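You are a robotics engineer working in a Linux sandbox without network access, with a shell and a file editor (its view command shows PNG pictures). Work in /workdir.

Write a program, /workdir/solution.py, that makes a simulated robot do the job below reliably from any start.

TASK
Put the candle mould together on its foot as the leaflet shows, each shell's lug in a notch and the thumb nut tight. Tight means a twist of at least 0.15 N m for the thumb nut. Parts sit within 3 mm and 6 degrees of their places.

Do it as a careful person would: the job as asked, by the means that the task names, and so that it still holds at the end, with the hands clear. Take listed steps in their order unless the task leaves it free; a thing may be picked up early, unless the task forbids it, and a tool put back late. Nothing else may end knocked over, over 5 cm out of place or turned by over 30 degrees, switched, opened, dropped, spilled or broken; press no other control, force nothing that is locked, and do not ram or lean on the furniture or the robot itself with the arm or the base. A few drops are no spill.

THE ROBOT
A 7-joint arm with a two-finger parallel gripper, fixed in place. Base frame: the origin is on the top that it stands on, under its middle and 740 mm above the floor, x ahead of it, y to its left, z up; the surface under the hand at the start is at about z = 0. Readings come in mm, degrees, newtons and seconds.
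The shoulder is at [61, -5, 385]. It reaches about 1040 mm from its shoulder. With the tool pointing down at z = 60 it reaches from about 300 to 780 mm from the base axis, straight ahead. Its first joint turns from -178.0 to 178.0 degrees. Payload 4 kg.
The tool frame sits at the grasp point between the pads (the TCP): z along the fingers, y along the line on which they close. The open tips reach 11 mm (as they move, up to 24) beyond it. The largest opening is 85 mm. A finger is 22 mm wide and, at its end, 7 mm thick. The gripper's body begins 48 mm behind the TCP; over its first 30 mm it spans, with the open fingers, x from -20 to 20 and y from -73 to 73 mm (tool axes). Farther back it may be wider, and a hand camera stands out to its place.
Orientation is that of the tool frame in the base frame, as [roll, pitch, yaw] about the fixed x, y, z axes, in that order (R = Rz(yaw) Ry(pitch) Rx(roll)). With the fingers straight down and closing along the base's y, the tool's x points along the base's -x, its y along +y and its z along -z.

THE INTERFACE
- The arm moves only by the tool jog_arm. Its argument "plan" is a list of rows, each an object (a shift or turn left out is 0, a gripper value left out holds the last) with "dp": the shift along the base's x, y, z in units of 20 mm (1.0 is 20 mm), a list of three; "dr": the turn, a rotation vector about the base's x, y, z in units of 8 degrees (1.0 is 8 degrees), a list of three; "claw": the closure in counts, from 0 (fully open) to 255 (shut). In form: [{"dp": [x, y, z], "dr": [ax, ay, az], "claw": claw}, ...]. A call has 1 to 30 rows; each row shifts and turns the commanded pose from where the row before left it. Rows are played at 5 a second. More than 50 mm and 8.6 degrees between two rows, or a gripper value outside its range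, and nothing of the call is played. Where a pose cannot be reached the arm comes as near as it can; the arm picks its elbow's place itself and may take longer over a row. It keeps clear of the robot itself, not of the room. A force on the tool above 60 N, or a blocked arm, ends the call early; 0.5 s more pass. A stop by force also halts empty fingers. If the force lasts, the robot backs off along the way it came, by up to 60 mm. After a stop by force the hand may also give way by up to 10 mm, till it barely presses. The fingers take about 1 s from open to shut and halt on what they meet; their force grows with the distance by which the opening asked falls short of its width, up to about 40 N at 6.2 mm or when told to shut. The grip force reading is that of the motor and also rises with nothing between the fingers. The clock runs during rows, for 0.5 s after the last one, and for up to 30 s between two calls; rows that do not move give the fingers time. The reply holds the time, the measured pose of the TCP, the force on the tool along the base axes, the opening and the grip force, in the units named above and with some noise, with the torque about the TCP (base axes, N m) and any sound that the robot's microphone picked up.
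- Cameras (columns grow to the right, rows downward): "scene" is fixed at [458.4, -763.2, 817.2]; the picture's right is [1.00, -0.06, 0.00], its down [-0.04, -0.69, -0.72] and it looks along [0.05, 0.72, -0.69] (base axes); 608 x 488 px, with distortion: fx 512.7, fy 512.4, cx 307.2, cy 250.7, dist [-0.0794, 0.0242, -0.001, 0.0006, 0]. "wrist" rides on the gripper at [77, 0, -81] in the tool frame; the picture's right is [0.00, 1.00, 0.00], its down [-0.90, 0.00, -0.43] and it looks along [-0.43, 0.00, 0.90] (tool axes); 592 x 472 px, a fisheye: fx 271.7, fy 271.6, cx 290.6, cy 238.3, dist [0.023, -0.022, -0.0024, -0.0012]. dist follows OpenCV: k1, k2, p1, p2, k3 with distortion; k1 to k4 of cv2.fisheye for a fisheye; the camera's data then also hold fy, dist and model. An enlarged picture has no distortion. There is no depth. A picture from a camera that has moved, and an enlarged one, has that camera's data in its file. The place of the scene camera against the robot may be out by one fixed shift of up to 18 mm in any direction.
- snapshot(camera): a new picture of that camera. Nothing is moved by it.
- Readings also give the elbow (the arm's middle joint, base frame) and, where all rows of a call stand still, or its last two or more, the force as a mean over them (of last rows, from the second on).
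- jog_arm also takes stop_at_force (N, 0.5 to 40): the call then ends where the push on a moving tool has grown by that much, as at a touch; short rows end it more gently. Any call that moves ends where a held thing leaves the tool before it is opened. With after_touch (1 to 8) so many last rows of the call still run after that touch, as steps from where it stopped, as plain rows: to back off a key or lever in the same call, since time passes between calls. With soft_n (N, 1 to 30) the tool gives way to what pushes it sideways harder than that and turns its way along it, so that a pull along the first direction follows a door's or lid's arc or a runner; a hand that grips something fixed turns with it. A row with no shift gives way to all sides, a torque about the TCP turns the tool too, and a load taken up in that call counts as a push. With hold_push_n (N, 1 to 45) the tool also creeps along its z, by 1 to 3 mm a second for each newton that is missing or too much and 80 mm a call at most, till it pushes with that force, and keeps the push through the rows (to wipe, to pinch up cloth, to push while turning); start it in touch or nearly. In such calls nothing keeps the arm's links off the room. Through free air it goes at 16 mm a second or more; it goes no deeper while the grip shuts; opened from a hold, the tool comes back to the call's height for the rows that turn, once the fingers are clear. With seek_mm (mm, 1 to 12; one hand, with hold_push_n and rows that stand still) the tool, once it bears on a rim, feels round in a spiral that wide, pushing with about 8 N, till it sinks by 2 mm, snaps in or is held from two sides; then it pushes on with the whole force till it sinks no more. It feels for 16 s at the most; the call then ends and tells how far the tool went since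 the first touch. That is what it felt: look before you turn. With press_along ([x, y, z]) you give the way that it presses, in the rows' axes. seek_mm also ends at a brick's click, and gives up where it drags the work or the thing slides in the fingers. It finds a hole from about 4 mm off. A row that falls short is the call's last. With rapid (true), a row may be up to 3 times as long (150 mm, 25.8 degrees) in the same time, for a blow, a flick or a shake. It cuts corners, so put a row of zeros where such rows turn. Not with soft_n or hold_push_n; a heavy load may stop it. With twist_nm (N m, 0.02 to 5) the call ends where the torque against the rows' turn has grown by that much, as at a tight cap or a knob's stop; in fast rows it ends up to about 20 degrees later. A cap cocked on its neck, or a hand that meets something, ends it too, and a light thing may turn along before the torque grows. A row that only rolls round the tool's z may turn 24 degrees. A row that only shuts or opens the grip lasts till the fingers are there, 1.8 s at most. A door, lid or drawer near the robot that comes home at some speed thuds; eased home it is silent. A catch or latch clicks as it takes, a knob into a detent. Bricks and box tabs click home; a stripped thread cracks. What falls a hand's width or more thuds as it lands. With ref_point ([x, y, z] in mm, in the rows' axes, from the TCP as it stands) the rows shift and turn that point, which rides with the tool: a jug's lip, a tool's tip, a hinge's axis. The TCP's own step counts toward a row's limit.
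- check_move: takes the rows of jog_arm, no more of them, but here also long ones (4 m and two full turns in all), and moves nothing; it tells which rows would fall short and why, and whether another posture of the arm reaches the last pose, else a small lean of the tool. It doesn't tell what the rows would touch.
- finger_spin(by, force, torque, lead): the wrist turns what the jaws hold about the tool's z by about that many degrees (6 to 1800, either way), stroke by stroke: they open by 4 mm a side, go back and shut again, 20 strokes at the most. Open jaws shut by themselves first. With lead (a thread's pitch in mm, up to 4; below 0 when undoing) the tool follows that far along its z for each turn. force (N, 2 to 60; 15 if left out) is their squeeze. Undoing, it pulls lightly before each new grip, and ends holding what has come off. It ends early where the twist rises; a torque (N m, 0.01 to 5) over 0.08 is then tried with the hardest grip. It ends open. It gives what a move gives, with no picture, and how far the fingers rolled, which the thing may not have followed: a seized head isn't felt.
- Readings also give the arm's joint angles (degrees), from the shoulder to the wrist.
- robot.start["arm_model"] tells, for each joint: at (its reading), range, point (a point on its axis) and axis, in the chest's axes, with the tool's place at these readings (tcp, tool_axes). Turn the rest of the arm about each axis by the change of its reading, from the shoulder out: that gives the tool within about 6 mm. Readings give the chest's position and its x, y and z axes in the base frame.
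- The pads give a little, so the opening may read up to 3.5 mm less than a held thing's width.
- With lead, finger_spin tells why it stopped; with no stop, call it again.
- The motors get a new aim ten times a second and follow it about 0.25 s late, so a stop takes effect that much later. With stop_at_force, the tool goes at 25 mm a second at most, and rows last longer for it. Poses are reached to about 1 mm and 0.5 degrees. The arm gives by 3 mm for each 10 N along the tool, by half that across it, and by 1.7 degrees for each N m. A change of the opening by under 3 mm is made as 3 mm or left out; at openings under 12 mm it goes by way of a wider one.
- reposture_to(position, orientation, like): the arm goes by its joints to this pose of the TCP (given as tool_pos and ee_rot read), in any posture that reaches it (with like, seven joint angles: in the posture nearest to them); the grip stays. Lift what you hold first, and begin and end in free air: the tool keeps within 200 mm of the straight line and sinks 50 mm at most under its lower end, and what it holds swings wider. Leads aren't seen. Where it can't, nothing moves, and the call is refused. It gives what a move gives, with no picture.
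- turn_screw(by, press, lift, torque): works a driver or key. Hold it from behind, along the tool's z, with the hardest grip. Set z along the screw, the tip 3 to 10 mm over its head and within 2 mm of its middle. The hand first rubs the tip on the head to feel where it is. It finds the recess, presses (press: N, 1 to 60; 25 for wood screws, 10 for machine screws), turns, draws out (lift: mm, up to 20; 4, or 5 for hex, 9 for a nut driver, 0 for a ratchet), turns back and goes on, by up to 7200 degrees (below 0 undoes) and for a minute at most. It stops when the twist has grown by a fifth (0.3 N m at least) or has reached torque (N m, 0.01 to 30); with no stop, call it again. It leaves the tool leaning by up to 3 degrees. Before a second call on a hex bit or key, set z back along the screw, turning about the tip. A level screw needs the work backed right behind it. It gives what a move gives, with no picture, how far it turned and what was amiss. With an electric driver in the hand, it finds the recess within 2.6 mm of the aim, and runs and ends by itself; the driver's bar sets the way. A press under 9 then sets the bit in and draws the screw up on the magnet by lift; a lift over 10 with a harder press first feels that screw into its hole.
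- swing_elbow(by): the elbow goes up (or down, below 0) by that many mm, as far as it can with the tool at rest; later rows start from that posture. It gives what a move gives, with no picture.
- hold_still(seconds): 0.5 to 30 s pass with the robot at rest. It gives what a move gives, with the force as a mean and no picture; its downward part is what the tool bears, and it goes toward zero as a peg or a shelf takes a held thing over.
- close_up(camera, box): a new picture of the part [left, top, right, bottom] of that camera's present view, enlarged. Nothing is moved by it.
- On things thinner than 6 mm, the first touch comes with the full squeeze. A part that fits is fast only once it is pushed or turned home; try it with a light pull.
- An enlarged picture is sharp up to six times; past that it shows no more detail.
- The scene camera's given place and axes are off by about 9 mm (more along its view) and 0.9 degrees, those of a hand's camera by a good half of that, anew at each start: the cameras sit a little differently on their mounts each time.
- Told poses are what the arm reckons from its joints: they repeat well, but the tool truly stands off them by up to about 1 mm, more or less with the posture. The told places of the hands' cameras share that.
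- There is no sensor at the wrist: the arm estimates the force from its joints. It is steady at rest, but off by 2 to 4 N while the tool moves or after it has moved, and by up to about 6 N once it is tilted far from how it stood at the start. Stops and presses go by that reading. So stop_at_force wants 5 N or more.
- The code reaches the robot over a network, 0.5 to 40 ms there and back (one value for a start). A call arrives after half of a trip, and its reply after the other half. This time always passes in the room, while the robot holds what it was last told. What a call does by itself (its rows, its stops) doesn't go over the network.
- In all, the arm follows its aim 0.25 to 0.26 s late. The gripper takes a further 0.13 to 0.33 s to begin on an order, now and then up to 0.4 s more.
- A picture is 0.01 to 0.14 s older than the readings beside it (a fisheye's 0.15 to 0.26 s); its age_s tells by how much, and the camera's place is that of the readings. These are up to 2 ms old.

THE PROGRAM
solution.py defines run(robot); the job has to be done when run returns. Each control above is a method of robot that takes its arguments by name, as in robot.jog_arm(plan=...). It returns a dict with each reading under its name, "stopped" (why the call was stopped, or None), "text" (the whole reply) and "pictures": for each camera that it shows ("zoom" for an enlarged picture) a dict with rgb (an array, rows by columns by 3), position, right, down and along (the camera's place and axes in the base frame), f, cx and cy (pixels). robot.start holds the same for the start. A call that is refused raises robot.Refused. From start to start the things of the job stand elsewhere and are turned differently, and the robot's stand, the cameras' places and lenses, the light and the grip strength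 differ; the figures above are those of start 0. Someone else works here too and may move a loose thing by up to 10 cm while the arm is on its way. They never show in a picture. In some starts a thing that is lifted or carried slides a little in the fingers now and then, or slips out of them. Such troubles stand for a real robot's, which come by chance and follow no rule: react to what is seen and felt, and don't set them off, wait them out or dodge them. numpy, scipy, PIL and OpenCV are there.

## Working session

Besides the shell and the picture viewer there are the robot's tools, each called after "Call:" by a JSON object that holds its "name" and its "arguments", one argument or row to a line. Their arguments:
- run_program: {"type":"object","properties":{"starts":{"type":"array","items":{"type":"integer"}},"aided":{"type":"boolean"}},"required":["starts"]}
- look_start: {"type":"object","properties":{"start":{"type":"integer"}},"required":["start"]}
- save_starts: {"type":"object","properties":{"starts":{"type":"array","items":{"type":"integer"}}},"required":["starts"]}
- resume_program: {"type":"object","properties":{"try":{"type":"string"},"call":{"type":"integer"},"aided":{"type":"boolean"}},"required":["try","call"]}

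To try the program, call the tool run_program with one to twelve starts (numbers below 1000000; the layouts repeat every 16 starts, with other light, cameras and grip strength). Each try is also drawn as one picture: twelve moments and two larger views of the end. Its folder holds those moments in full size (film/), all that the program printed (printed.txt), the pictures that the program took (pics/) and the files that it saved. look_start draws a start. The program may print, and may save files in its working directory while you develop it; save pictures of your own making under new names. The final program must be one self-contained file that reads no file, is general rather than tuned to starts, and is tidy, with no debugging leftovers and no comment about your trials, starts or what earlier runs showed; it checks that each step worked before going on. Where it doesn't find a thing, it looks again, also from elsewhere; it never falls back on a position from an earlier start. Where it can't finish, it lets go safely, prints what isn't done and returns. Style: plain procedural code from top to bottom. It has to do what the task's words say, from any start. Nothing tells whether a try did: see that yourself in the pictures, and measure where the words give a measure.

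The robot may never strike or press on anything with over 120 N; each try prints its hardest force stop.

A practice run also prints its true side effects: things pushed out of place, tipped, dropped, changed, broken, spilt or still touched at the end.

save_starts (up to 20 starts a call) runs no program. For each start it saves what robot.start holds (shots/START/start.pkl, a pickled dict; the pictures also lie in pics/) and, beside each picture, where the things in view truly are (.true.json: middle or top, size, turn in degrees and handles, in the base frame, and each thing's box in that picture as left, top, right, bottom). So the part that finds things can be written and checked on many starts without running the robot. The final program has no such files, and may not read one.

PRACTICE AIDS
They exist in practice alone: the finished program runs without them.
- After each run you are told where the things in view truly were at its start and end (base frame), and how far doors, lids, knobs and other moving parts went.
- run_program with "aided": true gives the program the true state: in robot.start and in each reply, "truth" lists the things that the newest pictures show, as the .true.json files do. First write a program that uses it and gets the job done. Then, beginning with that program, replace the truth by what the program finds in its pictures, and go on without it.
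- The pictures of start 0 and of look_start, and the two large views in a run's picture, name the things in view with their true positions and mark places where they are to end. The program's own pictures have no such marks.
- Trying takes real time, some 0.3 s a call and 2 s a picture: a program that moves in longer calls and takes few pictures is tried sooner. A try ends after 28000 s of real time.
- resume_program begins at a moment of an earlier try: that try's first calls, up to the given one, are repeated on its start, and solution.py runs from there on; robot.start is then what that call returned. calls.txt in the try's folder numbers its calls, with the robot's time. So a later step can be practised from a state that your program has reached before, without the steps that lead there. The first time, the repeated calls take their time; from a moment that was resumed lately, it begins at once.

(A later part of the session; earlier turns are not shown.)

View /workdir/pics/v.png

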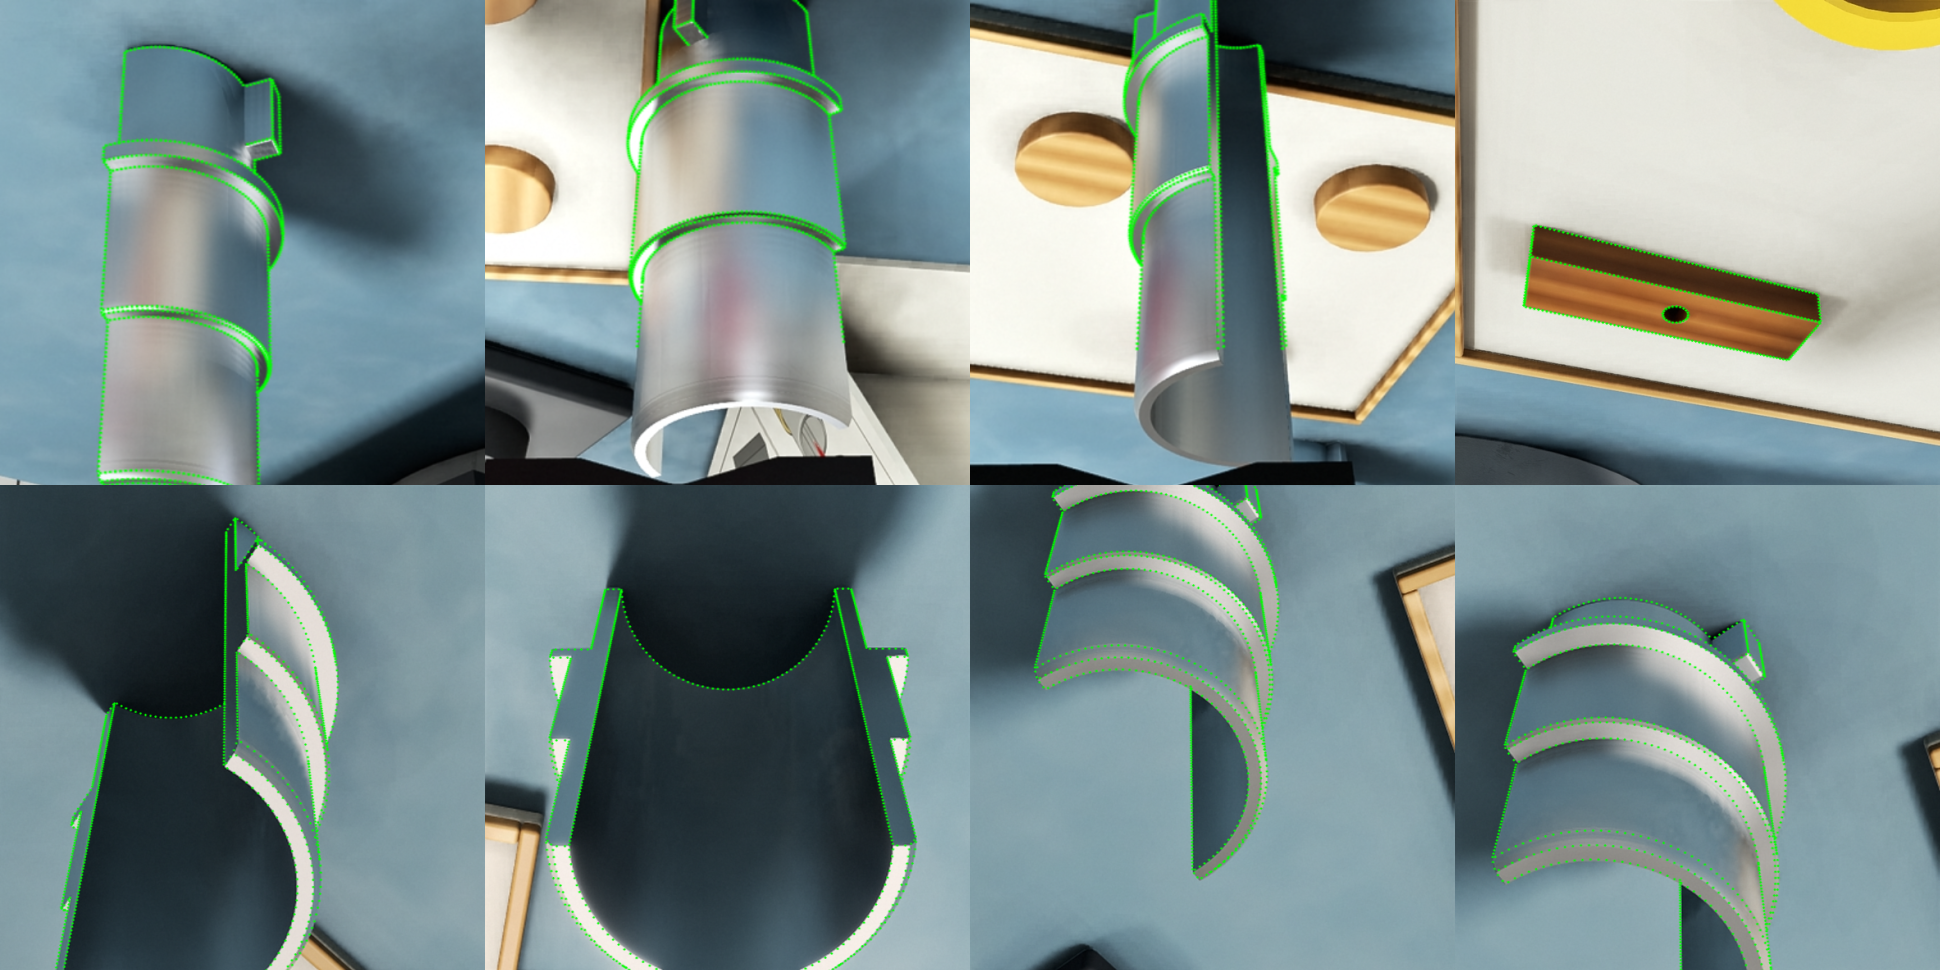

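```bash
cd /workdir && ls -la . src dev && cat src/a_geom.py src/b_shapes.py src/d_fit.py
```

```text
.:
total 84
drwxr-xr-x  8 agent agent  4096 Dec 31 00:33 .
drwxr-xr-x 22 root  root   4096 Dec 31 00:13 ..
drwxr-xr-x  2 agent agent  4096 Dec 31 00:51 dev
-rw-r--r--  1 agent agent   848 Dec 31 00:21 lst.py
-rw-r--r--  1 agent agent   546 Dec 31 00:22 mont.py
drwxr-xr-x  2 agent agent  4096 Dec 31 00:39 pics
-rw-r--r--  1 agent agent  1020 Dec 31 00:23 rect.py
drwxr-xr-x  9 agent agent  4096 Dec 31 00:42 runs
drwxr-xr-x 38 agent agent  4096 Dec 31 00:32 shots
-rw-r--r--  1 agent agent 35689 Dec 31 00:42 solution.py
drwxr-xr-x  2 agent agent  4096 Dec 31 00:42 src
drwxr-xr-x  3 agent agent  4096 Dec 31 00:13 start0

dev:
total 80
drwxr-xr-x 2 agent agent 4096 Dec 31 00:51 .
drwxr-xr-x 8 agent agent 4096 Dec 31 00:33 ..
-rw-r--r-- 1 agent agent 3524 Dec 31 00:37 base.py
-rw-r--r-- 1 agent agent  959 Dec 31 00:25 e1.py
-rw-r--r-- 1 agent agent 1534 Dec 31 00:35 e2.py
-rw-r--r-- 1 agent agent 1664 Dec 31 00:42 e3.py
-rw-r--r-- 1 agent agent 1436 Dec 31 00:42 hooks.py
-rw-r--r-- 1 agent agent  416 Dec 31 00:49 load.py
-rw-r--r-- 1 agent agent  894 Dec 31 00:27 lv.py
-rw-r--r-- 1 agent agent 1204 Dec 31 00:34 m1.py
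-rw-r--r-- 1 agent agent 1329 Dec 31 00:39 m2.py
-rw-r--r-- 1 agent agent  366 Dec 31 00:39 m3.py
-rw-r--r-- 1 agent agent 1264 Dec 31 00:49 m4.py
-rw-r--r-- 1 agent agent 1860 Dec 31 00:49 m5.py
-rw-r--r-- 1 agent agent 1911 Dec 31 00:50 m6.py
-rw-r--r-- 1 agent agent 2262 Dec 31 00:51 m7.py
-rw-r--r-- 1 agent agent  278 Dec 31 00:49 mount3_cam.pkl
-rw-r--r-- 1 agent agent  278 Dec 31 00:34 mount9_cam.pkl
-rw-r--r-- 1 agent agent  278 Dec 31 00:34 mount9_tool.pkl
-rw-r--r-- 1 agent agent 4059 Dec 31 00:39 vis.py

src:
total 52
drwxr-xr-x 2 agent agent 4096 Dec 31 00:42 .
drwxr-xr-x 8 agent agent 4096 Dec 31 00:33 ..
-rw-r--r-- 1 agent agent 1871 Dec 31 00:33 a_geom.py
-rw-r--r-- 1 agent agent 6541 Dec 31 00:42 b_shapes.py
-rw-r--r-- 1 agent agent 5663 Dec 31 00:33 d_fit.py
-rw-r--r-- 1 agent agent 4292 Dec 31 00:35 e_arm.py
-rw-r--r-- 1 agent agent 6249 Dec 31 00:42 f_space.py
-rw-r--r-- 1 agent agent 7973 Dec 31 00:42 g_motion.py
"""Assembles the candle mould: plug, two shells, two bands, collar, wick bar, thumb nut.

All parts are found by matching their known shapes to the edges in the hand camera's
pictures. Lengths are in mm, angles in degrees, poses are 4 x 4 matrices in the base frame.
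"""
import cv2
import numpy as np
from scipy import ndimage
from scipy.spatial.transform import Rotation

STATE = {}


# ---------------------------------------------------------------- poses

def shift(x=0.0, y=0.0, z=0.0):
    pose = np.eye(4)
    pose[:3, 3] = x, y, z
    return pose


def spin(vector):
    pose = np.eye(4)
    pose[:3, :3] = cv2.Rodrigues(np.radians(np.asarray(vector, float)))[0]
    return pose


def rot_x(angle):
    return spin([angle, 0, 0])


def rot_y(angle):
    return spin([0, angle, 0])


def rot_z(angle):
    return spin([0, 0, angle])


def inverse(pose):
    out = np.eye(4)
    out[:3, :3] = pose[:3, :3].T
    out[:3, 3] = -pose[:3, :3].T @ pose[:3, 3]
    return out


def carry(pose, points):
    return np.asarray(points, float) @ pose[:3, :3].T + pose[:3, 3]


def unit(vectors):
    vectors = np.asarray(vectors, float)
    return vectors / (np.linalg.norm(vectors, axis=-1, keepdims=True) + 1e-12)


def turn_between(start, end):
    """Rotation vector, in base axes, that takes the one pose's axes to the other's."""
    return Rotation.from_matrix(end[:3, :3] @ start[:3, :3].T).as_rotvec(degrees=True)


def nudged(pose, step, pivot):
    """The pose shifted by step[:3] and turned by step[3:] about a point."""
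    return shift(*(pivot + step[:3])) @ spin(step[3:]) @ shift(*-pivot) @ pose


def heading(vector):
    return float(np.degrees(np.arctan2(vector[1], vector[0])))


def lean(pose):
    return float(np.degrees(np.arccos(np.clip(pose[2, 2], -1, 1))))


def wrapped(angle, period=360.0):
    return (angle + period / 2) % period - period / 2


# ---------------------------------------------------------------- shapes

CELL = 0.1


def line_points(start, end, spacing):
    start, end = np.asarray(start, float), np.asarray(end, float)
    count = max(1, int(round(np.linalg.norm(end - start) / spacing)))
    return start + ((np.arange(count) + 0.5) / count)[:, None] * (end - start)


def make_shape(outline=(), half=False, boxes=(), slot=0.0, extra=(), mute=(), spacing=1.5):
    """A body turned from an outline of (radius, height) corners, counter-clockwise, plus boxes.

    half keeps the side x > 0; slot is the sine of the half angle of two notches on the x axis;
    mute lists corners that show no clean edge; extra lists further lines on the surface.
    """
    outline = np.array(outline, float).reshape(-1, 2)
    sides = np.roll(outline, -1, 0) - outline
    normals = unit(np.c_[sides[:, 1], -sides[:, 0]])
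    edges = []

    def add(points, tangents, outward, tag=-1):
        edges.append(np.c_[points, np.broadcast_to(unit(tangents), points.shape),
                           np.broadcast_to(unit(outward), points.shape), np.full(len(points), tag)])

    for k, (radius, height) in enumerate(outline):
        if radius > 0 and k not in mute:
            span = np.pi if half else 2 * np.pi
            angle = line_points([-span / 2], [span / 2], min(spacing / radius, 0.35))[:, 0]
            radial = np.c_[np.cos(angle), np.sin(angle), 0 * angle]
            if slot and radius > 15:
                radial = radial[np.abs(radial[:, 1]) > slot + 0.01]
            out = normals[k] + normals[k - 1]
            add(radial * radius + [0, 0, height], np.cross([0, 0, 1], radial),
                radial * out[0] + [0, 0, out[1]], k)
        for side in (1, -1):
            pair = np.array([outline[k], outline[k] + sides[k]])
            if half:
                ends = np.c_[[0, 0], side * pair[:, 0], pair[:, 1]]
                add(line_points(*ends, spacing), ends[1] - ends[0], [-1, side * normals[k, 0], normals[k, 1]])
            if slot and pair[:, 0].min() > 15:
                for hand in (1, -1):
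                    ends = np.c_[side * np.sqrt(1 - slot ** 2) * pair[:, 0], hand * slot * pair[:, 0], pair[:, 1]]
                    add(line_points(*ends, spacing / 2), ends[1] - ends[0],
                        [side * normals[k, 0], -hand, normals[k, 1]])
    for low, high in boxes:
        for axis in range(3):
            for signs in ((-1, -1), (-1, 1), (1, -1), (1, 1)):
                out = np.insert(np.array(signs, float), axis, 0)
                along = np.eye(3)[axis]
                ends = [np.where(out + way * along > 0, high, low) for way in (-1, 1)]
                add(line_points(*ends, spacing), along, out)
    for points, tangents, outward in extra:
        add(points, tangents, outward)
    edges = np.vstack(edges)
    size = (outline.max(0) / CELL).astype(int) + 3 if len(outline) else (3, 3)
    section = np.zeros((size[1], size[0]), np.uint8)
    if len(outline):
        cv2.fillPoly(section, [np.round(outline / CELL).astype(np.int32)], 1)
    low, high = edges[:, :3].min(0), edges[:, :3].max(0)
    return {"outline": outline, "sides": sides, "normals": normals, "half": half, "boxes": boxes,
            "slot": slot, "edges": edges, "section": section > 0, "spacing": spacing,
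            "low": low, "high": high, "middle": (low + high) / 2, "reach": np.linalg.norm(high - low) / 2}


def inside(shape, points):
    x, y, z = points[..., 0], points[..., 1], points[..., 2]
    radius = np.hypot(x, y)
    rows, columns = shape["section"].shape
    hit = shape["section"][np.clip(z / CELL + 0.5, 0, rows - 1).astype(int),
                           np.clip(radius / CELL + 0.5, 0, columns - 1).astype(int)] & (z > 0)
    if shape["half"]:
        hit &= x > 0
    if shape["slot"]:
        hit &= (np.abs(y) > shape["slot"] * radius) | (radius < 15)
    for low, high in shape["boxes"]:
        hit |= ((x > low[0]) & (x < high[0]) & (y > low[1]) & (y < high[1]) & (z > low[2]) & (z < high[2]))
    return hit


def limbs(shape, eye):
    """Outlines of the shape's round faces as seen from a point given in the shape's frame."""
    found = []
    for k, (corner, side, normal) in enumerate(zip(shape["outline"], shape["sides"], shape["normals"])):
        if normal[0] < 0.3:
            continue
        cosine = (corner[0] - normal[1] / normal[0] * (eye[2] - corner[1])) / (np.hypot(*eye[:2]) + 1e-6)
        for way in (1, -1) if abs(cosine) < 1 else ():
            angle = np.arctan2(eye[1], eye[0]) + way * np.arccos(cosine)
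            plane = np.array([[np.cos(angle), np.sin(angle), 0], [0, 0, 1]])
            if shape["half"] and plane[0, 0] < 0.03:
                continue
            if shape["slot"] and corner[0] > 15 and abs(plane[0, 1]) < shape["slot"]:
                continue
            points = line_points(corner, corner + side, shape["spacing"]) @ plane
            rest = np.r_[unit(side @ plane), normal @ plane, k + 100]
            found.append(np.c_[points, np.tile(rest, (len(points), 1))])
    return found


def hidden(shape, points, eye, first=0.5):
    """Which points the shape hides from the eye; all given in the shape's frame."""
    way = unit(eye - points)
    with np.errstate(divide="ignore", invalid="ignore"):
        a, b = (shape["low"] - 1 - points) / way, (shape["high"] + 1 - points) / way
    enter = np.maximum(np.minimum(a, b).max(1), first)
    leave = np.minimum(np.maximum(a, b).min(1), np.linalg.norm(eye - points, axis=1))
    if "plain" in shape:
        return leave > enter
    near = np.flatnonzero(leave > enter)
    out = np.zeros(len(points), bool)
    steps = enter[near, None] + (leave - enter)[near, None] * np.linspace(0, 1, 48) ** 1.6
    out[near] = inside(shape, points[near, None] + way[near, None] * steps[..., None]).any(1)
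    return out


def seen_edges(shape, pose, eye, blockers=(), every=1):
    """Points and directions, in the base frame, of the shape's edges that the eye can see."""
    local = carry(inverse(pose), eye)
    edges = np.vstack([shape["edges"]] + limbs(shape, local))[::every]
    edges = edges[~hidden(shape, edges[:, :3] + 0.2 * edges[:, 6:9], local)]
    lifted = carry(pose, edges[:, :3] + 0.5 * edges[:, 6:9])
    free = np.ones(len(edges), bool)
    for other, place in blockers:
        back = inverse(place)
        free &= ~hidden(other, carry(back, lifted), carry(back, eye), first=1.0)
    STATE['tags'] = edges[free, 9]
    return carry(pose, edges[free, :3]), edges[free, 3:6] @ pose[:3, :3].T


# ---------------------------------------------------------------- pictures and edge fitting

def to_pixels(view, points):
    """Pixel places of points given in the camera's frame."""
    x, y, z = points[..., 0], points[..., 1], points[..., 2]
    if view.get("model") == "fisheye":
        radius = np.hypot(x, y) + 1e-9
        angle = np.arctan2(radius, z)
        scale = angle * np.polyval(np.r_[view["dist"][::-1], 1], angle ** 2) / radius
    else:
        scale = 1 / np.maximum(z, 1.0)
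    return np.stack([x * scale * view["f"] + view["cx"], y * scale * view.get("fy", view["f"]) + view["cy"]], -1)


def camera_of(view):
    return view["hand"] @ STATE["mount"]


def in_frame(view, pixels, margin=3):
    rows, columns = view["rgb"].shape[:2]
    u, v = pixels[..., 0], pixels[..., 1]
    good = (u > margin) & (v > margin) & (u < columns - 1 - margin) & (v < rows - 1 - margin)
    if view.get("model") == "fisheye":
        good &= np.hypot(u - view["cx"], v - view["cy"]) < 1.03 * view["f"]
    return good


def slopes(view, blur):
    """Gradients of the picture's three channels, in units of a just clear edge."""
    blur = min((1.0, 1.6, 2.5, 4.0), key=lambda level: abs(level - blur))
    store = view.setdefault("slopes", {})
    if blur not in store:
        smooth = cv2.GaussianBlur(np.log(view["rgb"].astype(np.float32) + 40), (0, 0), blur)
        across, down = (cv2.Sobel(smooth, cv2.CV_32F, *way, ksize=1) * (1.25 * blur) for way in ((1, 0), (0, 1)))
        grain = np.median(np.sqrt((across ** 2 + down ** 2).sum(2))[::3, ::3])
        level = np.float32(0.035 + 1.5 * min(grain, 0.05))
        store[blur] = across / level, down / level
    return store[blur]


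def edge_matches(view, points, tangents, reach, pivot):
    """For each model point the picture's edges across it, and how poses move it across.

    Gives the edges' offsets in mm, their strengths from 0 to 1, and the offset's
    derivatives by the thing's pose and by the camera's mount.
    """
    camera = camera_of(view)
    local = carry(inverse(camera), points)
    pixels = to_pixels(view, local)
    bend = np.stack([(to_pixels(view, local + 0.1 * axis) - pixels) / 0.1 for axis in np.eye(3)], -1)
    along = np.einsum("nij,nj->ni", bend, tangents @ camera[:3, :3])
    normal = unit(np.c_[-along[:, 1], along[:, 0]])
    pull = np.einsum("ni,nij->nj", normal, bend)
    density = np.linalg.norm(pull, axis=1)
    keep = in_frame(view, pixels) & (local[:, 2] > 20) & (np.linalg.norm(along, axis=1) > 0.2 * density)
    if keep.sum() < 3:
        return None
    points, local, pixels, normal, density = (a[keep] for a in (points, local, pixels, normal, density))
    pull = pull[keep] / density[:, None]
    span = max(reach * np.median(density), 3.0)
    stride = max(span / 24, 0.7)
    steps = np.arange(-np.ceil(span / stride) - 1, np.ceil(span / stride) + 2) * stride
    spots = (pixels[:, None] + normal[:, None] * steps[None, :, None]).astype(np.float32)
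    across, down = (cv2.remap(image, spots[..., 0], spots[..., 1], cv2.INTER_LINEAR)
                    for image in slopes(view, max(1.1 * stride, 0.14 * np.median(density))))
    nx, ny = normal[:, 0, None, None], normal[:, 1, None, None]
    steep = np.sqrt(((across * nx + down * ny) ** 2).sum(2))
    power = np.maximum(steep ** 2 - 5 * ((across * ny - down * nx) ** 2).sum(2), 0)[:, 1:-1]
    before, here, after = steep[:, :-2], steep[:, 1:-1], steep[:, 2:]
    strength = np.where((here > before) & (here >= after), power / (power + 1), 0)
    offset = steps[1:-1] + stride * 0.5 * (before - after) / np.minimum(before - 2 * here + after, -1e-6)
    best = np.argsort(-strength, 1)[:, :6]
    strength = np.take_along_axis(strength, best, 1)
    offset = np.where(strength > 0, np.take_along_axis(offset, best, 1), 0) / density[:, None]
    world = pull @ camera[:3, :3].T
    degree = np.pi / 180
    return {"offset": offset, "strength": strength, "pixel": 1 / density, "keep": keep,
            "by_pose": np.c_[world, np.cross(points - pivot, world) * degree],
            "by_mount": -np.c_[pull, np.cross(local, pull) * degree]}


def agreement(match, moved, width):
    """How well each point meets an edge after moving by that much, and where that edge is."""
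    width = np.maximum(width, 0.7 * match["pixel"])[:, None]
    vote = match["strength"] * np.exp(-0.5 * ((match["offset"] - moved[..., None]) / width) ** 2)
    best = vote.argmax(-1)
    return vote.max(-1), match["offset"][np.arange(len(width)), best]


def gather(shape, pose, views, reach, blockers, every=1):
    pivot = carry(pose, shape["middle"])
    found = []
    for view in views:
        edges = seen_edges(shape, pose, camera_of(view)[:3, 3], list(blockers) + view.get("blockers", []), every)
        match = edge_matches(view, *edges, reach, pivot)
        if match:
            match['tags'] = STATE['tags'][match.pop('keep')]
            found.append(match)
    return {key: np.concatenate([match[key] for match in found]) for key in found[0]} if found else None


def solve_step(match, jacobian, slack, widths, start=None, anchor=0.0):
    """Least-squares step that lays the points on edges; slack is the spread allowed to each unknown."""
    step = np.zeros(jacobian.shape[1]) if start is None else start
    stiff = 1 / np.asarray(slack, float) ** 2
    for width in widths:
        weight, offset = agreement(match, jacobian @ step, width)
        weight = weight / (np.maximum(width, match["pixel"]) * 2) ** 2
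        step = np.linalg.solve(jacobian.T * weight @ jacobian + np.diag(stiff),
                               jacobian.T @ (weight * offset) - stiff * anchor)
    return step
```

```bash
cd /workdir && cat src/e_arm.py src/f_space.py src/g_motion.py
```

```text
# ---------------------------------------------------------------- the arm's kinematics

UPPER_ARM, FOREARM, WRIST_TO_TCP = 420.8, 314.4, 309.4
DOWN = np.diag([-1.0, 1.0, -1.0, 1.0])


def batch_spin(axis, angles):
    cross = np.cross(np.eye(3), axis)
    angles = np.radians(angles)[:, None, None]
    return np.eye(3) + np.sin(angles) * cross + (1 - np.cos(angles)) * (cross @ cross)


def forward(joints):
    """Tool poses, joint places and joint axes for rows of joint angles."""
    arm = STATE["arm"]
    joints = np.atleast_2d(joints)
    turn, origin = np.eye(3)[None], arm["chest"][None]
    places, axes = [], []
    for k in range(7):
        place = origin + turn @ arm["point"][k]
        places.append(np.broadcast_to(place, (len(joints), 3)))
        turn = turn @ batch_spin(arm["axis"][k], joints[:, k] - arm["at"][k])
        axes.append(turn @ arm["axis"][k])
        origin = place - turn @ arm["point"][k]
    poses = np.tile(np.eye(4), (len(joints), 1, 1))
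    poses[:, :3, :3] = turn @ arm["tool_axes"].T
    poses[:, :3, 3] = origin + turn @ arm["tcp"]
    return poses, np.stack(places, 1), np.stack(axes, 1)


def read_arm(start):
    arm = {key: np.array(value, float) for key, value in start["arm_model"].items()}
    arm["axis"] = unit(arm["axis"])
    arm["tool_axes"] = Rotation.from_matrix(arm["tool_axes"]).as_matrix()
    arm["chest"] = np.array(start["chest position"], float)
    STATE["arm"] = arm
    poses, places, _ = forward(np.zeros(7))
    arm["shoulder"] = np.r_[places[0, 0, :2], places[0, 1, 2]]
    arm["rest"] = poses[0, :3, :3]


def follow(joints, targets, rounds=3):
    """Joint angles near the given ones that reach the targets with joint 3 kept; NaN where none do."""
    joints = np.array(joints, float)
    moving = [0, 1, 3, 4, 5, 6]
    for step in range(rounds + 1):
        poses, places, axes = forward(joints)
        twist = np.cross(poses[:, :3, :3], targets[:, :3, :3], axis=1).sum(2) / 2
        miss = np.c_[targets[:, :3, 3] - poses[:, :3, 3], 300 * twist]
        if step < rounds:
            rates = np.concatenate([np.cross(axes, poses[:, None, :3, 3] - places), 300 * axes], 2)[:, moving]
            change = np.linalg.solve(rates @ rates.transpose(0, 2, 1) + 25 * np.eye(6), rates @ miss[..., None])
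            joints[:, moving] += np.clip(np.degrees(change[..., 0]), -25, 25)
    joints[np.linalg.norm(miss, axis=1) > 1.0] = np.nan
    return joints


def joint_room(joints):
    """Degrees left to the nearest end of a joint's range; negative where out of reach."""
    limits = STATE["arm"]["range"] + np.array([[0, 0]] * 3 + [[8, 3]] + [[0, 0]] * 3)
    return np.nan_to_num(np.minimum(joints - limits[:, 0], limits[:, 1] - joints).min(-1), nan=-99.0)


def postures(targets, swings=(0, -35, 35, -70, 70)):
    """All elbow-up postures for each target: the target's index and the joint angles."""
    arm = STATE["arm"]
    index, swing, flip = (a.ravel() for a in np.meshgrid(np.arange(len(targets)), swings, (1, -1), indexing="ij"))
    goal = targets[index]
    wrist = goal[:, :3, 3] - WRIST_TO_TCP * goal[:, :3, 2] - arm["shoulder"]
    cosine = ((wrist ** 2).sum(1) - UPPER_ARM ** 2 - FOREARM ** 2) / (2 * UPPER_ARM * FOREARM)
    elbow = np.arccos(np.clip(cosine, -0.9, 0.995))
    out, up = FOREARM * np.sin(elbow), UPPER_ARM + FOREARM * np.cos(elbow)
    ahead, aside = out * np.cos(np.radians(swing)), -out * np.sin(np.radians(swing))
    lift = np.arccos(np.clip(wrist[:, 2] / np.hypot(ahead, up), -1, 1)) - np.arctan2(ahead, up)
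    base = np.arctan2(wrist[:, 1], wrist[:, 0]) - np.arctan2(aside, ahead * np.cos(lift) + up * np.sin(lift))
    joints = np.c_[np.degrees(base), np.degrees(lift), swing, np.degrees(elbow), np.zeros((len(index), 3))]
    left = arm["rest"] @ forward(joints)[0][:, :3, :3].transpose(0, 2, 1) @ goal[:, :3, :3] @ arm["rest"].T
    joints[:, 4] = -np.degrees(np.arctan2(flip * left[:, 1, 2], flip * left[:, 0, 2]))
    joints[:, 5] = flip * np.degrees(np.arccos(np.clip(left[:, 2, 2], -1, 1)))
    joints[:, 6] = -np.degrees(np.arctan2(flip * left[:, 2, 1], -flip * left[:, 2, 0]))
    joints = wrapped(joints)
    near = joint_room(joints) > -6
    joints = follow(joints[near], goal[near])
    good = joint_room(joints) > 0
    return index[near][good], joints[good]


# ---------------------------------------------------------------- keeping clear

def tip_reach(width):
    """How far the finger tips reach beyond the TCP at this opening."""
    return np.sqrt(57.15 ** 2 - (width / 2 - 5.2) ** 2) - 32.5


def hand_boxes(width):
    """The hand as boxes (place in the tool frame, half sizes), the fingers first."""
    def between(low, high):
        return shift(*np.add(low, high) / 2), np.abs(np.subtract(high, low)) / 2

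    def link(start, end, half_x, half_y):
        way = np.subtract(end, start)
        place = shift(0, *np.add(start, end) / 2) @ rot_x(-np.degrees(np.arctan2(*way)))
        return place, np.array([half_x, half_y, np.linalg.norm(way) / 2 + 5])

    tip, gap = tip_reach(width), width / 2
    crank = np.radians(48 * (1 - width / 85))
    boxes = []
    for side in (1, -1):
        knuckle = (side * (gap + 8), tip - 48.5)
        heel = (side * (gap + 26), tip - 53.5)
        boxes += [between((-11, side * gap, tip - 37.5), (11, side * (gap + 7), tip)),
                  between((-7.5, side * (gap + 7), tip - 44), (7.5, side * (gap + 13.5), tip - 6.5)),
                  link(knuckle, heel, 14, 6.5), link((side * 13.2, -81), knuckle, 18, 6),
                  link((side * (30.6 + 32 * np.cos(crank - 0.1)), -87.5 + 32 * np.sin(crank - 0.1)), heel, 13.5, 7)]
    return boxes + [between((-19, -24, -66), (19, 24, -48)), between((-22, -43, -104), (22, 43, -66)),
                    between((-55, -18, -126), (-30, 18, -83)), between((38, -8, -131), (75, 8, -104)),
                    between((66, -16, -121), (103, 16, -82)), between((38, -47, -177), (85, 47, -135))]


def box_points(half, spacing):
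    grid = np.stack(np.meshgrid(*(np.linspace(-h, h, int(np.ceil(2 * h / spacing)) + 1) for h in half)), -1)
    grid = grid.reshape(-1, 3)
    return grid[(np.abs(grid) > half - 1e-6).any(1)]


def hand_points(width):
    """Groups of points on the hand, each with the radius that they stand for."""
    store = STATE.setdefault("hand points", {})
    width = round(min(width, 85))
    if width not in store:
        boxes = hand_boxes(width)
        store[width] = [(carry(place, box_points(half, 7.5 if k < 11 else 10)), 0.0 if k < 10 else 1.0)
                        for k, (place, half) in enumerate(boxes)]
        store[width].append((np.c_[np.zeros((9, 2)), np.linspace(-122, -310, 9)], 44.0))
    return store[width]


def block(place, low, high, margin, name=""):
    return {"name": name, "back": inverse(place), "middle": np.add(low, high) / 2,
            "half": np.subtract(high, low) / 2, "margin": margin}


def post(place, radius, low, high, margin, name="", half=False):
    return {"name": name, "back": inverse(place), "radius": radius, "span": (low, high),
            "cut": half, "margin": margin}


def gap_to(obstacle, points):
    """Distance from points to an obstacle, less the margin that is to be kept from it."""
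    local = carry(obstacle["back"], points)
    if "field" in obstacle:
        cells = np.clip(local / obstacle["cell"], 0, np.array(obstacle["field"].shape) - 1)
        beyond = np.linalg.norm(local - cells * obstacle["cell"], axis=-1)
        within = ndimage.map_coordinates(obstacle["field"], np.moveaxis(cells, -1, 0), order=1)
        return np.hypot(within, beyond) - obstacle["margin"]
    if "radius" in obstacle:
        x, y, z = local[..., 0], local[..., 1], local[..., 2]
        aside = np.hypot(x, y) - obstacle["radius"]
        if obstacle["cut"]:
            aside = np.maximum(aside, -x)
        apart = [aside, np.maximum(obstacle["span"][0] - z, z - obstacle["span"][1])]
    else:
        apart = [np.abs(local[..., k] - obstacle["middle"][k]) - obstacle["half"][k] for k in range(3)]
    outside = np.sqrt(sum(np.maximum(a, 0) ** 2 for a in apart))
    return outside + np.minimum(np.maximum.reduce(apart), 0) - obstacle["margin"]


def clearance(poses, groups, obstacles, enough=15.0):
    """Least gap, up to enough, between the obstacles and the groups of points at each pose."""
    least = np.full(len(poses), enough)
    middles = np.array([(points.min(0) + points.max(0)) / 2 for points, _ in groups])
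    sizes = np.array([np.linalg.norm(points - middle, axis=1).max() + radius
                      for (points, radius), middle in zip(groups, middles)])
    turns = poses[:, :3, :3].transpose(0, 2, 1)
    middles = middles @ turns + poses[:, None, :3, 3]
    for obstacle in obstacles:
        rough = gap_to(obstacle, middles) - sizes
        for k in np.flatnonzero(rough.min(0, initial=enough) < enough):
            near = np.flatnonzero((rough[:, k] < least) & (least >= 0))
            if len(near):
                points, radius = groups[k]
                gaps = gap_to(obstacle, points @ turns[near] + poses[near, None, :3, 3]).min(1) - radius
                least[near] = np.minimum(least[near], gaps)
    return least


def own_stand():
    """The robot's pedestal, mast and first link."""
    return [block(np.eye(4), (-88, -132, 56), (122, 214, 101), 8, "stand"),
            post(np.eye(4), 116, 0, 60, 5, "stand"), post(shift(-50, 165), 46, 100, 1500, 15, "stand"),
            post(shift(*STATE["arm"]["shoulder"][:2]), 56, 100, 440, 15, "stand")]


def table_top(margin):
    return block(np.eye(4), (-3000, -3000, -200), (3000, 3000, 0), margin, "table")


def arm_clearance(joints, obstacles):
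    """Least gap between the arm's links and the obstacles, and between the hand and the upper arm."""
    poses, places, _ = forward(joints)
    shoulder, elbow, wrist = places[:, 1], places[:, 3], places[:, 5]
    links = np.stack([shoulder + share * (elbow - shoulder) for share in (0.5, 0.75, 1.0)]
                     + [elbow + share * (wrist - elbow) for share in (0.2, 0.4, 0.6, 0.8, 1.0)], 1)
    least = np.min([gap_to(obstacle, links).min(1) for obstacle in obstacles], 0) - 62
    upper = np.stack([shoulder + share * (elbow - shoulder) for share in np.linspace(0, 0.7, 7)], 1)
    hand = np.array([[0, 0, 0], [0, 0, -70], [65, 0, -100], [50, 0, -155], [0, 0, -150], [0, 0, -230]])
    hand = hand @ poses[:, :3, :3].transpose(0, 2, 1) + poses[:, None, :3, 3]
    return np.minimum(least, np.linalg.norm(hand[:, :, None] - upper[:, None], axis=3).min((1, 2)) - 120)


# ---------------------------------------------------------------- moving

def call(name, **arguments):
    """Runs a control of the robot and keeps its readings."""
    reply = getattr(STATE["robot"], name)(**arguments)
    if "tool_pos" in reply:
        STATE["reading"] = reply
    return reply


def told_pose():
    pose = shift(*STATE["reading"]["tool_pos"])
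    pose[:3, :3] = Rotation.from_euler("xyz", STATE["reading"]["ee_rot"], degrees=True).as_matrix()
    return pose


def hand_pose():
    """The tool's pose, brought into line with the pose that the last picture was given."""
    told = told_pose()
    return nudged(told, STATE["bias"], told[:3, 3])


def joints_now():
    return np.array(STATE["reading"]["joint angles"], float)


def opening():
    return float(STATE["reading"]["gripper_width"])


def rows_to(target, speed):
    here = hand_pose()
    way, turn = target[:3, 3] - here[:3, 3], turn_between(here, target)
    count = int(max(1, np.ceil(np.linalg.norm(way) * 5 / speed), np.ceil(np.linalg.norm(turn) / 5)))
    count = min(count, 27)
    return [{"dp": (way / count / 20).tolist(), "dr": (turn / count / 8).tolist()}] * count


def move_to(target, speed=100.0, **guards):
    """A straight move; tells whether it ran to its end."""
    return not call("jog_arm", plan=rows_to(target, speed) + [{"dp": [0, 0, 0]}] * 2, **guards)["stopped"]


def settle_at(target, speed=60.0, within=0.15, **guards):
    """A straight move, repeated until the hand stands exactly at the target."""
    for _ in range(4):
        if not move_to(target, speed, **guards):
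            return False
        here = hand_pose()
        if np.linalg.norm(here[:3, 3] - target[:3, 3]) < within and np.linalg.norm(turn_between(here, target)) < within:
            break
    return True


def set_opening(width):
    counts = np.interp(width, [0, 11.2, 25.3, 45.1, 65.1, 85], [255, 220, 180, 120, 60, 0])
    call("jog_arm", plan=[{"claw": int(round(counts))}, {"dp": [0, 0, 0]}])


def moving_points():
    """Points of the hand and of what it holds."""
    groups = list(hand_points(opening()))
    if STATE["held"]:
        name, place = STATE["held"]
        groups.append((carry(place, SHAPES[name]["edges"][::6, :3]), 0.0))
    return groups


def way_is_clear(stops, obstacles, margin):
    """Whether the arm may go by its joints from stop to stop; the margin fades towards both ends."""
    path = np.vstack([np.linspace(a, b, 2 + int(np.abs(b - a).max() / 1.5)) for a, b in zip(stops, stops[1:])])
    poses = forward(path)[0]
    gaps = clearance(poses, moving_points(), obstacles, margin)
    from_ends = [np.linalg.norm(poses[:, :3, 3] - poses[k, :3, 3], axis=1) / 4 + min(gaps[k], 3) - 1 for k in (0, -1)]
    return ((gaps >= np.minimum(margin, np.minimum(*from_ends))).all()
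            and arm_clearance(path, obstacles).min() > min(0, arm_clearance(path[:1], obstacles)[0]) - 5)


def raised(joints, height):
    """The posture with the tool's TCP brought up to at least that height, or as near as may be."""
    pose = forward(joints)[0]
    rise = max(height - pose[0, 2, 3], 0)
    out = joints[None]
    for _ in range(int(rise / 40) + 1):
        pose[0, 2, 3] += rise / (int(rise / 40) + 1)
        higher = follow(out, pose)
        out = higher if joint_room(higher)[0] > 0 else out - [0, 3, 0, 0, 0, 0, 0]
    return out[0]


def route_to(goal, obstacles):
    """Stops of a clear way in joint space from here to the goal posture, or None."""
    start = joints_now()
    routes = [[start, goal]]
    for height in (200, 260, 330, 420):
        out, back = raised(start, height), raised(goal, height)
        routes += [[start, out, goal], [start, back, goal], [start, out, back, goal]]
    for lift, elbow in ((15, 95), (5, 70)):
        out, back = (np.r_[q[0], lift, q[2], elbow, q[4:]] for q in (raised(start, 300), raised(goal, 300)))
        routes.append([start, raised(start, 300), out, back, raised(goal, 300), goal])
    return next((route for route in routes if way_is_clear(route, obstacles, 25.0)), None)


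def run_leg(start, end):
    """One leg by the joints, cut into pieces short enough to stay near a straight line."""
    poses = forward(np.linspace(start, end, 15))[0]
    places = poses[:, :3, 3]
    bulge = np.linalg.norm(places - np.linspace(places[0], places[-1], 15), axis=1).max()
    sag = min(places[0, 2], places[-1, 2]) - places[:, 2].min()
    span = np.abs(end - start).max()
    if span < 0.5:
        return True
    if bulge < 110 and sag < 30:
        try:
            angles = Rotation.from_matrix(poses[-1, :3, :3]).as_euler("xyz", degrees=True)
            reply = call("reposture_to", position=places[-1].tolist(), orientation=angles.tolist(), like=end.tolist())
            return not reply["stopped"]
        except STATE["robot"].Refused as refusal:
            trace("refused", refusal)
            if span < 25:
                return False
    return run_leg(start, (start + end) / 2) and run_leg((start + end) / 2, end)


def travel(goal, obstacles):
    """Takes the arm through free air to a posture; tells whether it got there."""
    route = route_to(goal, obstacles)
    if route is None:
        trace("no route")
        return False
    return all(run_leg(start, end) for start, end in zip(route, route[1:]))


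def posture_cost(joints, before=None):
    """Low for plain postures far from the joints' ends and from a straight wrist."""
    before = joints_now() if before is None else before
    return (np.abs(joints[..., 2]) / 25 + np.maximum(18 - joint_room(joints), 0) / 3
            + np.maximum(22 - np.abs(joints[..., 5]), 0) / 3 + np.abs(joints - before).max(-1) / 70
            + np.abs(joints - before).sum(-1) / 300)


# ---------------------------------------------------------------- looking

MOUNT = np.array([[0, -0.9026, -0.4305, 77], [1, 0, 0, 0], [0, -0.4305, 0.9026, -82], [0, 0, 0, 1]])
MOUNT[:3, :3] = Rotation.from_matrix(MOUNT[:3, :3]).as_matrix()


def as_view(picture):
    """A picture of the hand camera with the hand's pose and the fingers that stand in the way."""
    camera = shift(*picture["position"])
    axes = np.array([picture["right"], picture["down"], picture["along"]], float).T
    camera[:3, :3] = Rotation.from_matrix(axes).as_matrix()
    hand, told = camera @ inverse(MOUNT), told_pose()
    STATE["bias"] = np.r_[hand[:3, 3] - told[:3, 3], turn_between(told, hand)]
    view = dict(picture, hand=hand, width=opening())
    view["blockers"] = finger_blockers(hand, opening())
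    keep_view(view)
    return view


def finger_blockers(hand, width):
    return [({"low": -half, "high": half, "plain": True}, hand @ place) for place, half in hand_boxes(width)[:12]]


def snapshot():
    return as_view(call("snapshot", camera="wrist")["pictures"]["wrist"])


def zoom_on(points, margin=0.0):
    """An enlarged picture that takes in these points with a margin in mm, or None if out of view."""
    lens = STATE["lens"]
    local = carry(inverse(hand_pose() @ STATE["mount"]), np.atleast_2d(points))
    pixels = to_pixels(lens, local)
    middle = (pixels.min(0) + pixels.max(0)) / 2
    if not in_frame(lens, middle, 25):
        return None
    half = max(np.ptp(pixels, axis=0).max() / 2 + margin * lens["f"] / np.linalg.norm(local, axis=1).min(), 20)
    rows, columns = lens["rgb"].shape[:2]
    box = np.clip(np.r_[middle - half, middle + half], 0, [columns, rows] * 2)
    return as_view(call("close_up", camera="wrist", box=[int(v) for v in box])["pictures"]["zoom"])


def eye_poses(point, distances, slants, azimuths, aims=(0,)):
    """Hand poses whose camera looks at the point from those sides; aim turns the view off the point."""
    poses = [shift(*point) @ rot_z(azimuth) @ rot_y(slant) @ shift(z=distance) @ rot_z(90) @ rot_x(180 + aim)
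             @ rot_z(180) @ inverse(STATE["mount"])
             for distance in distances for slant in slants for azimuth in azimuths for aim in aims]
    return np.array(poses)
```

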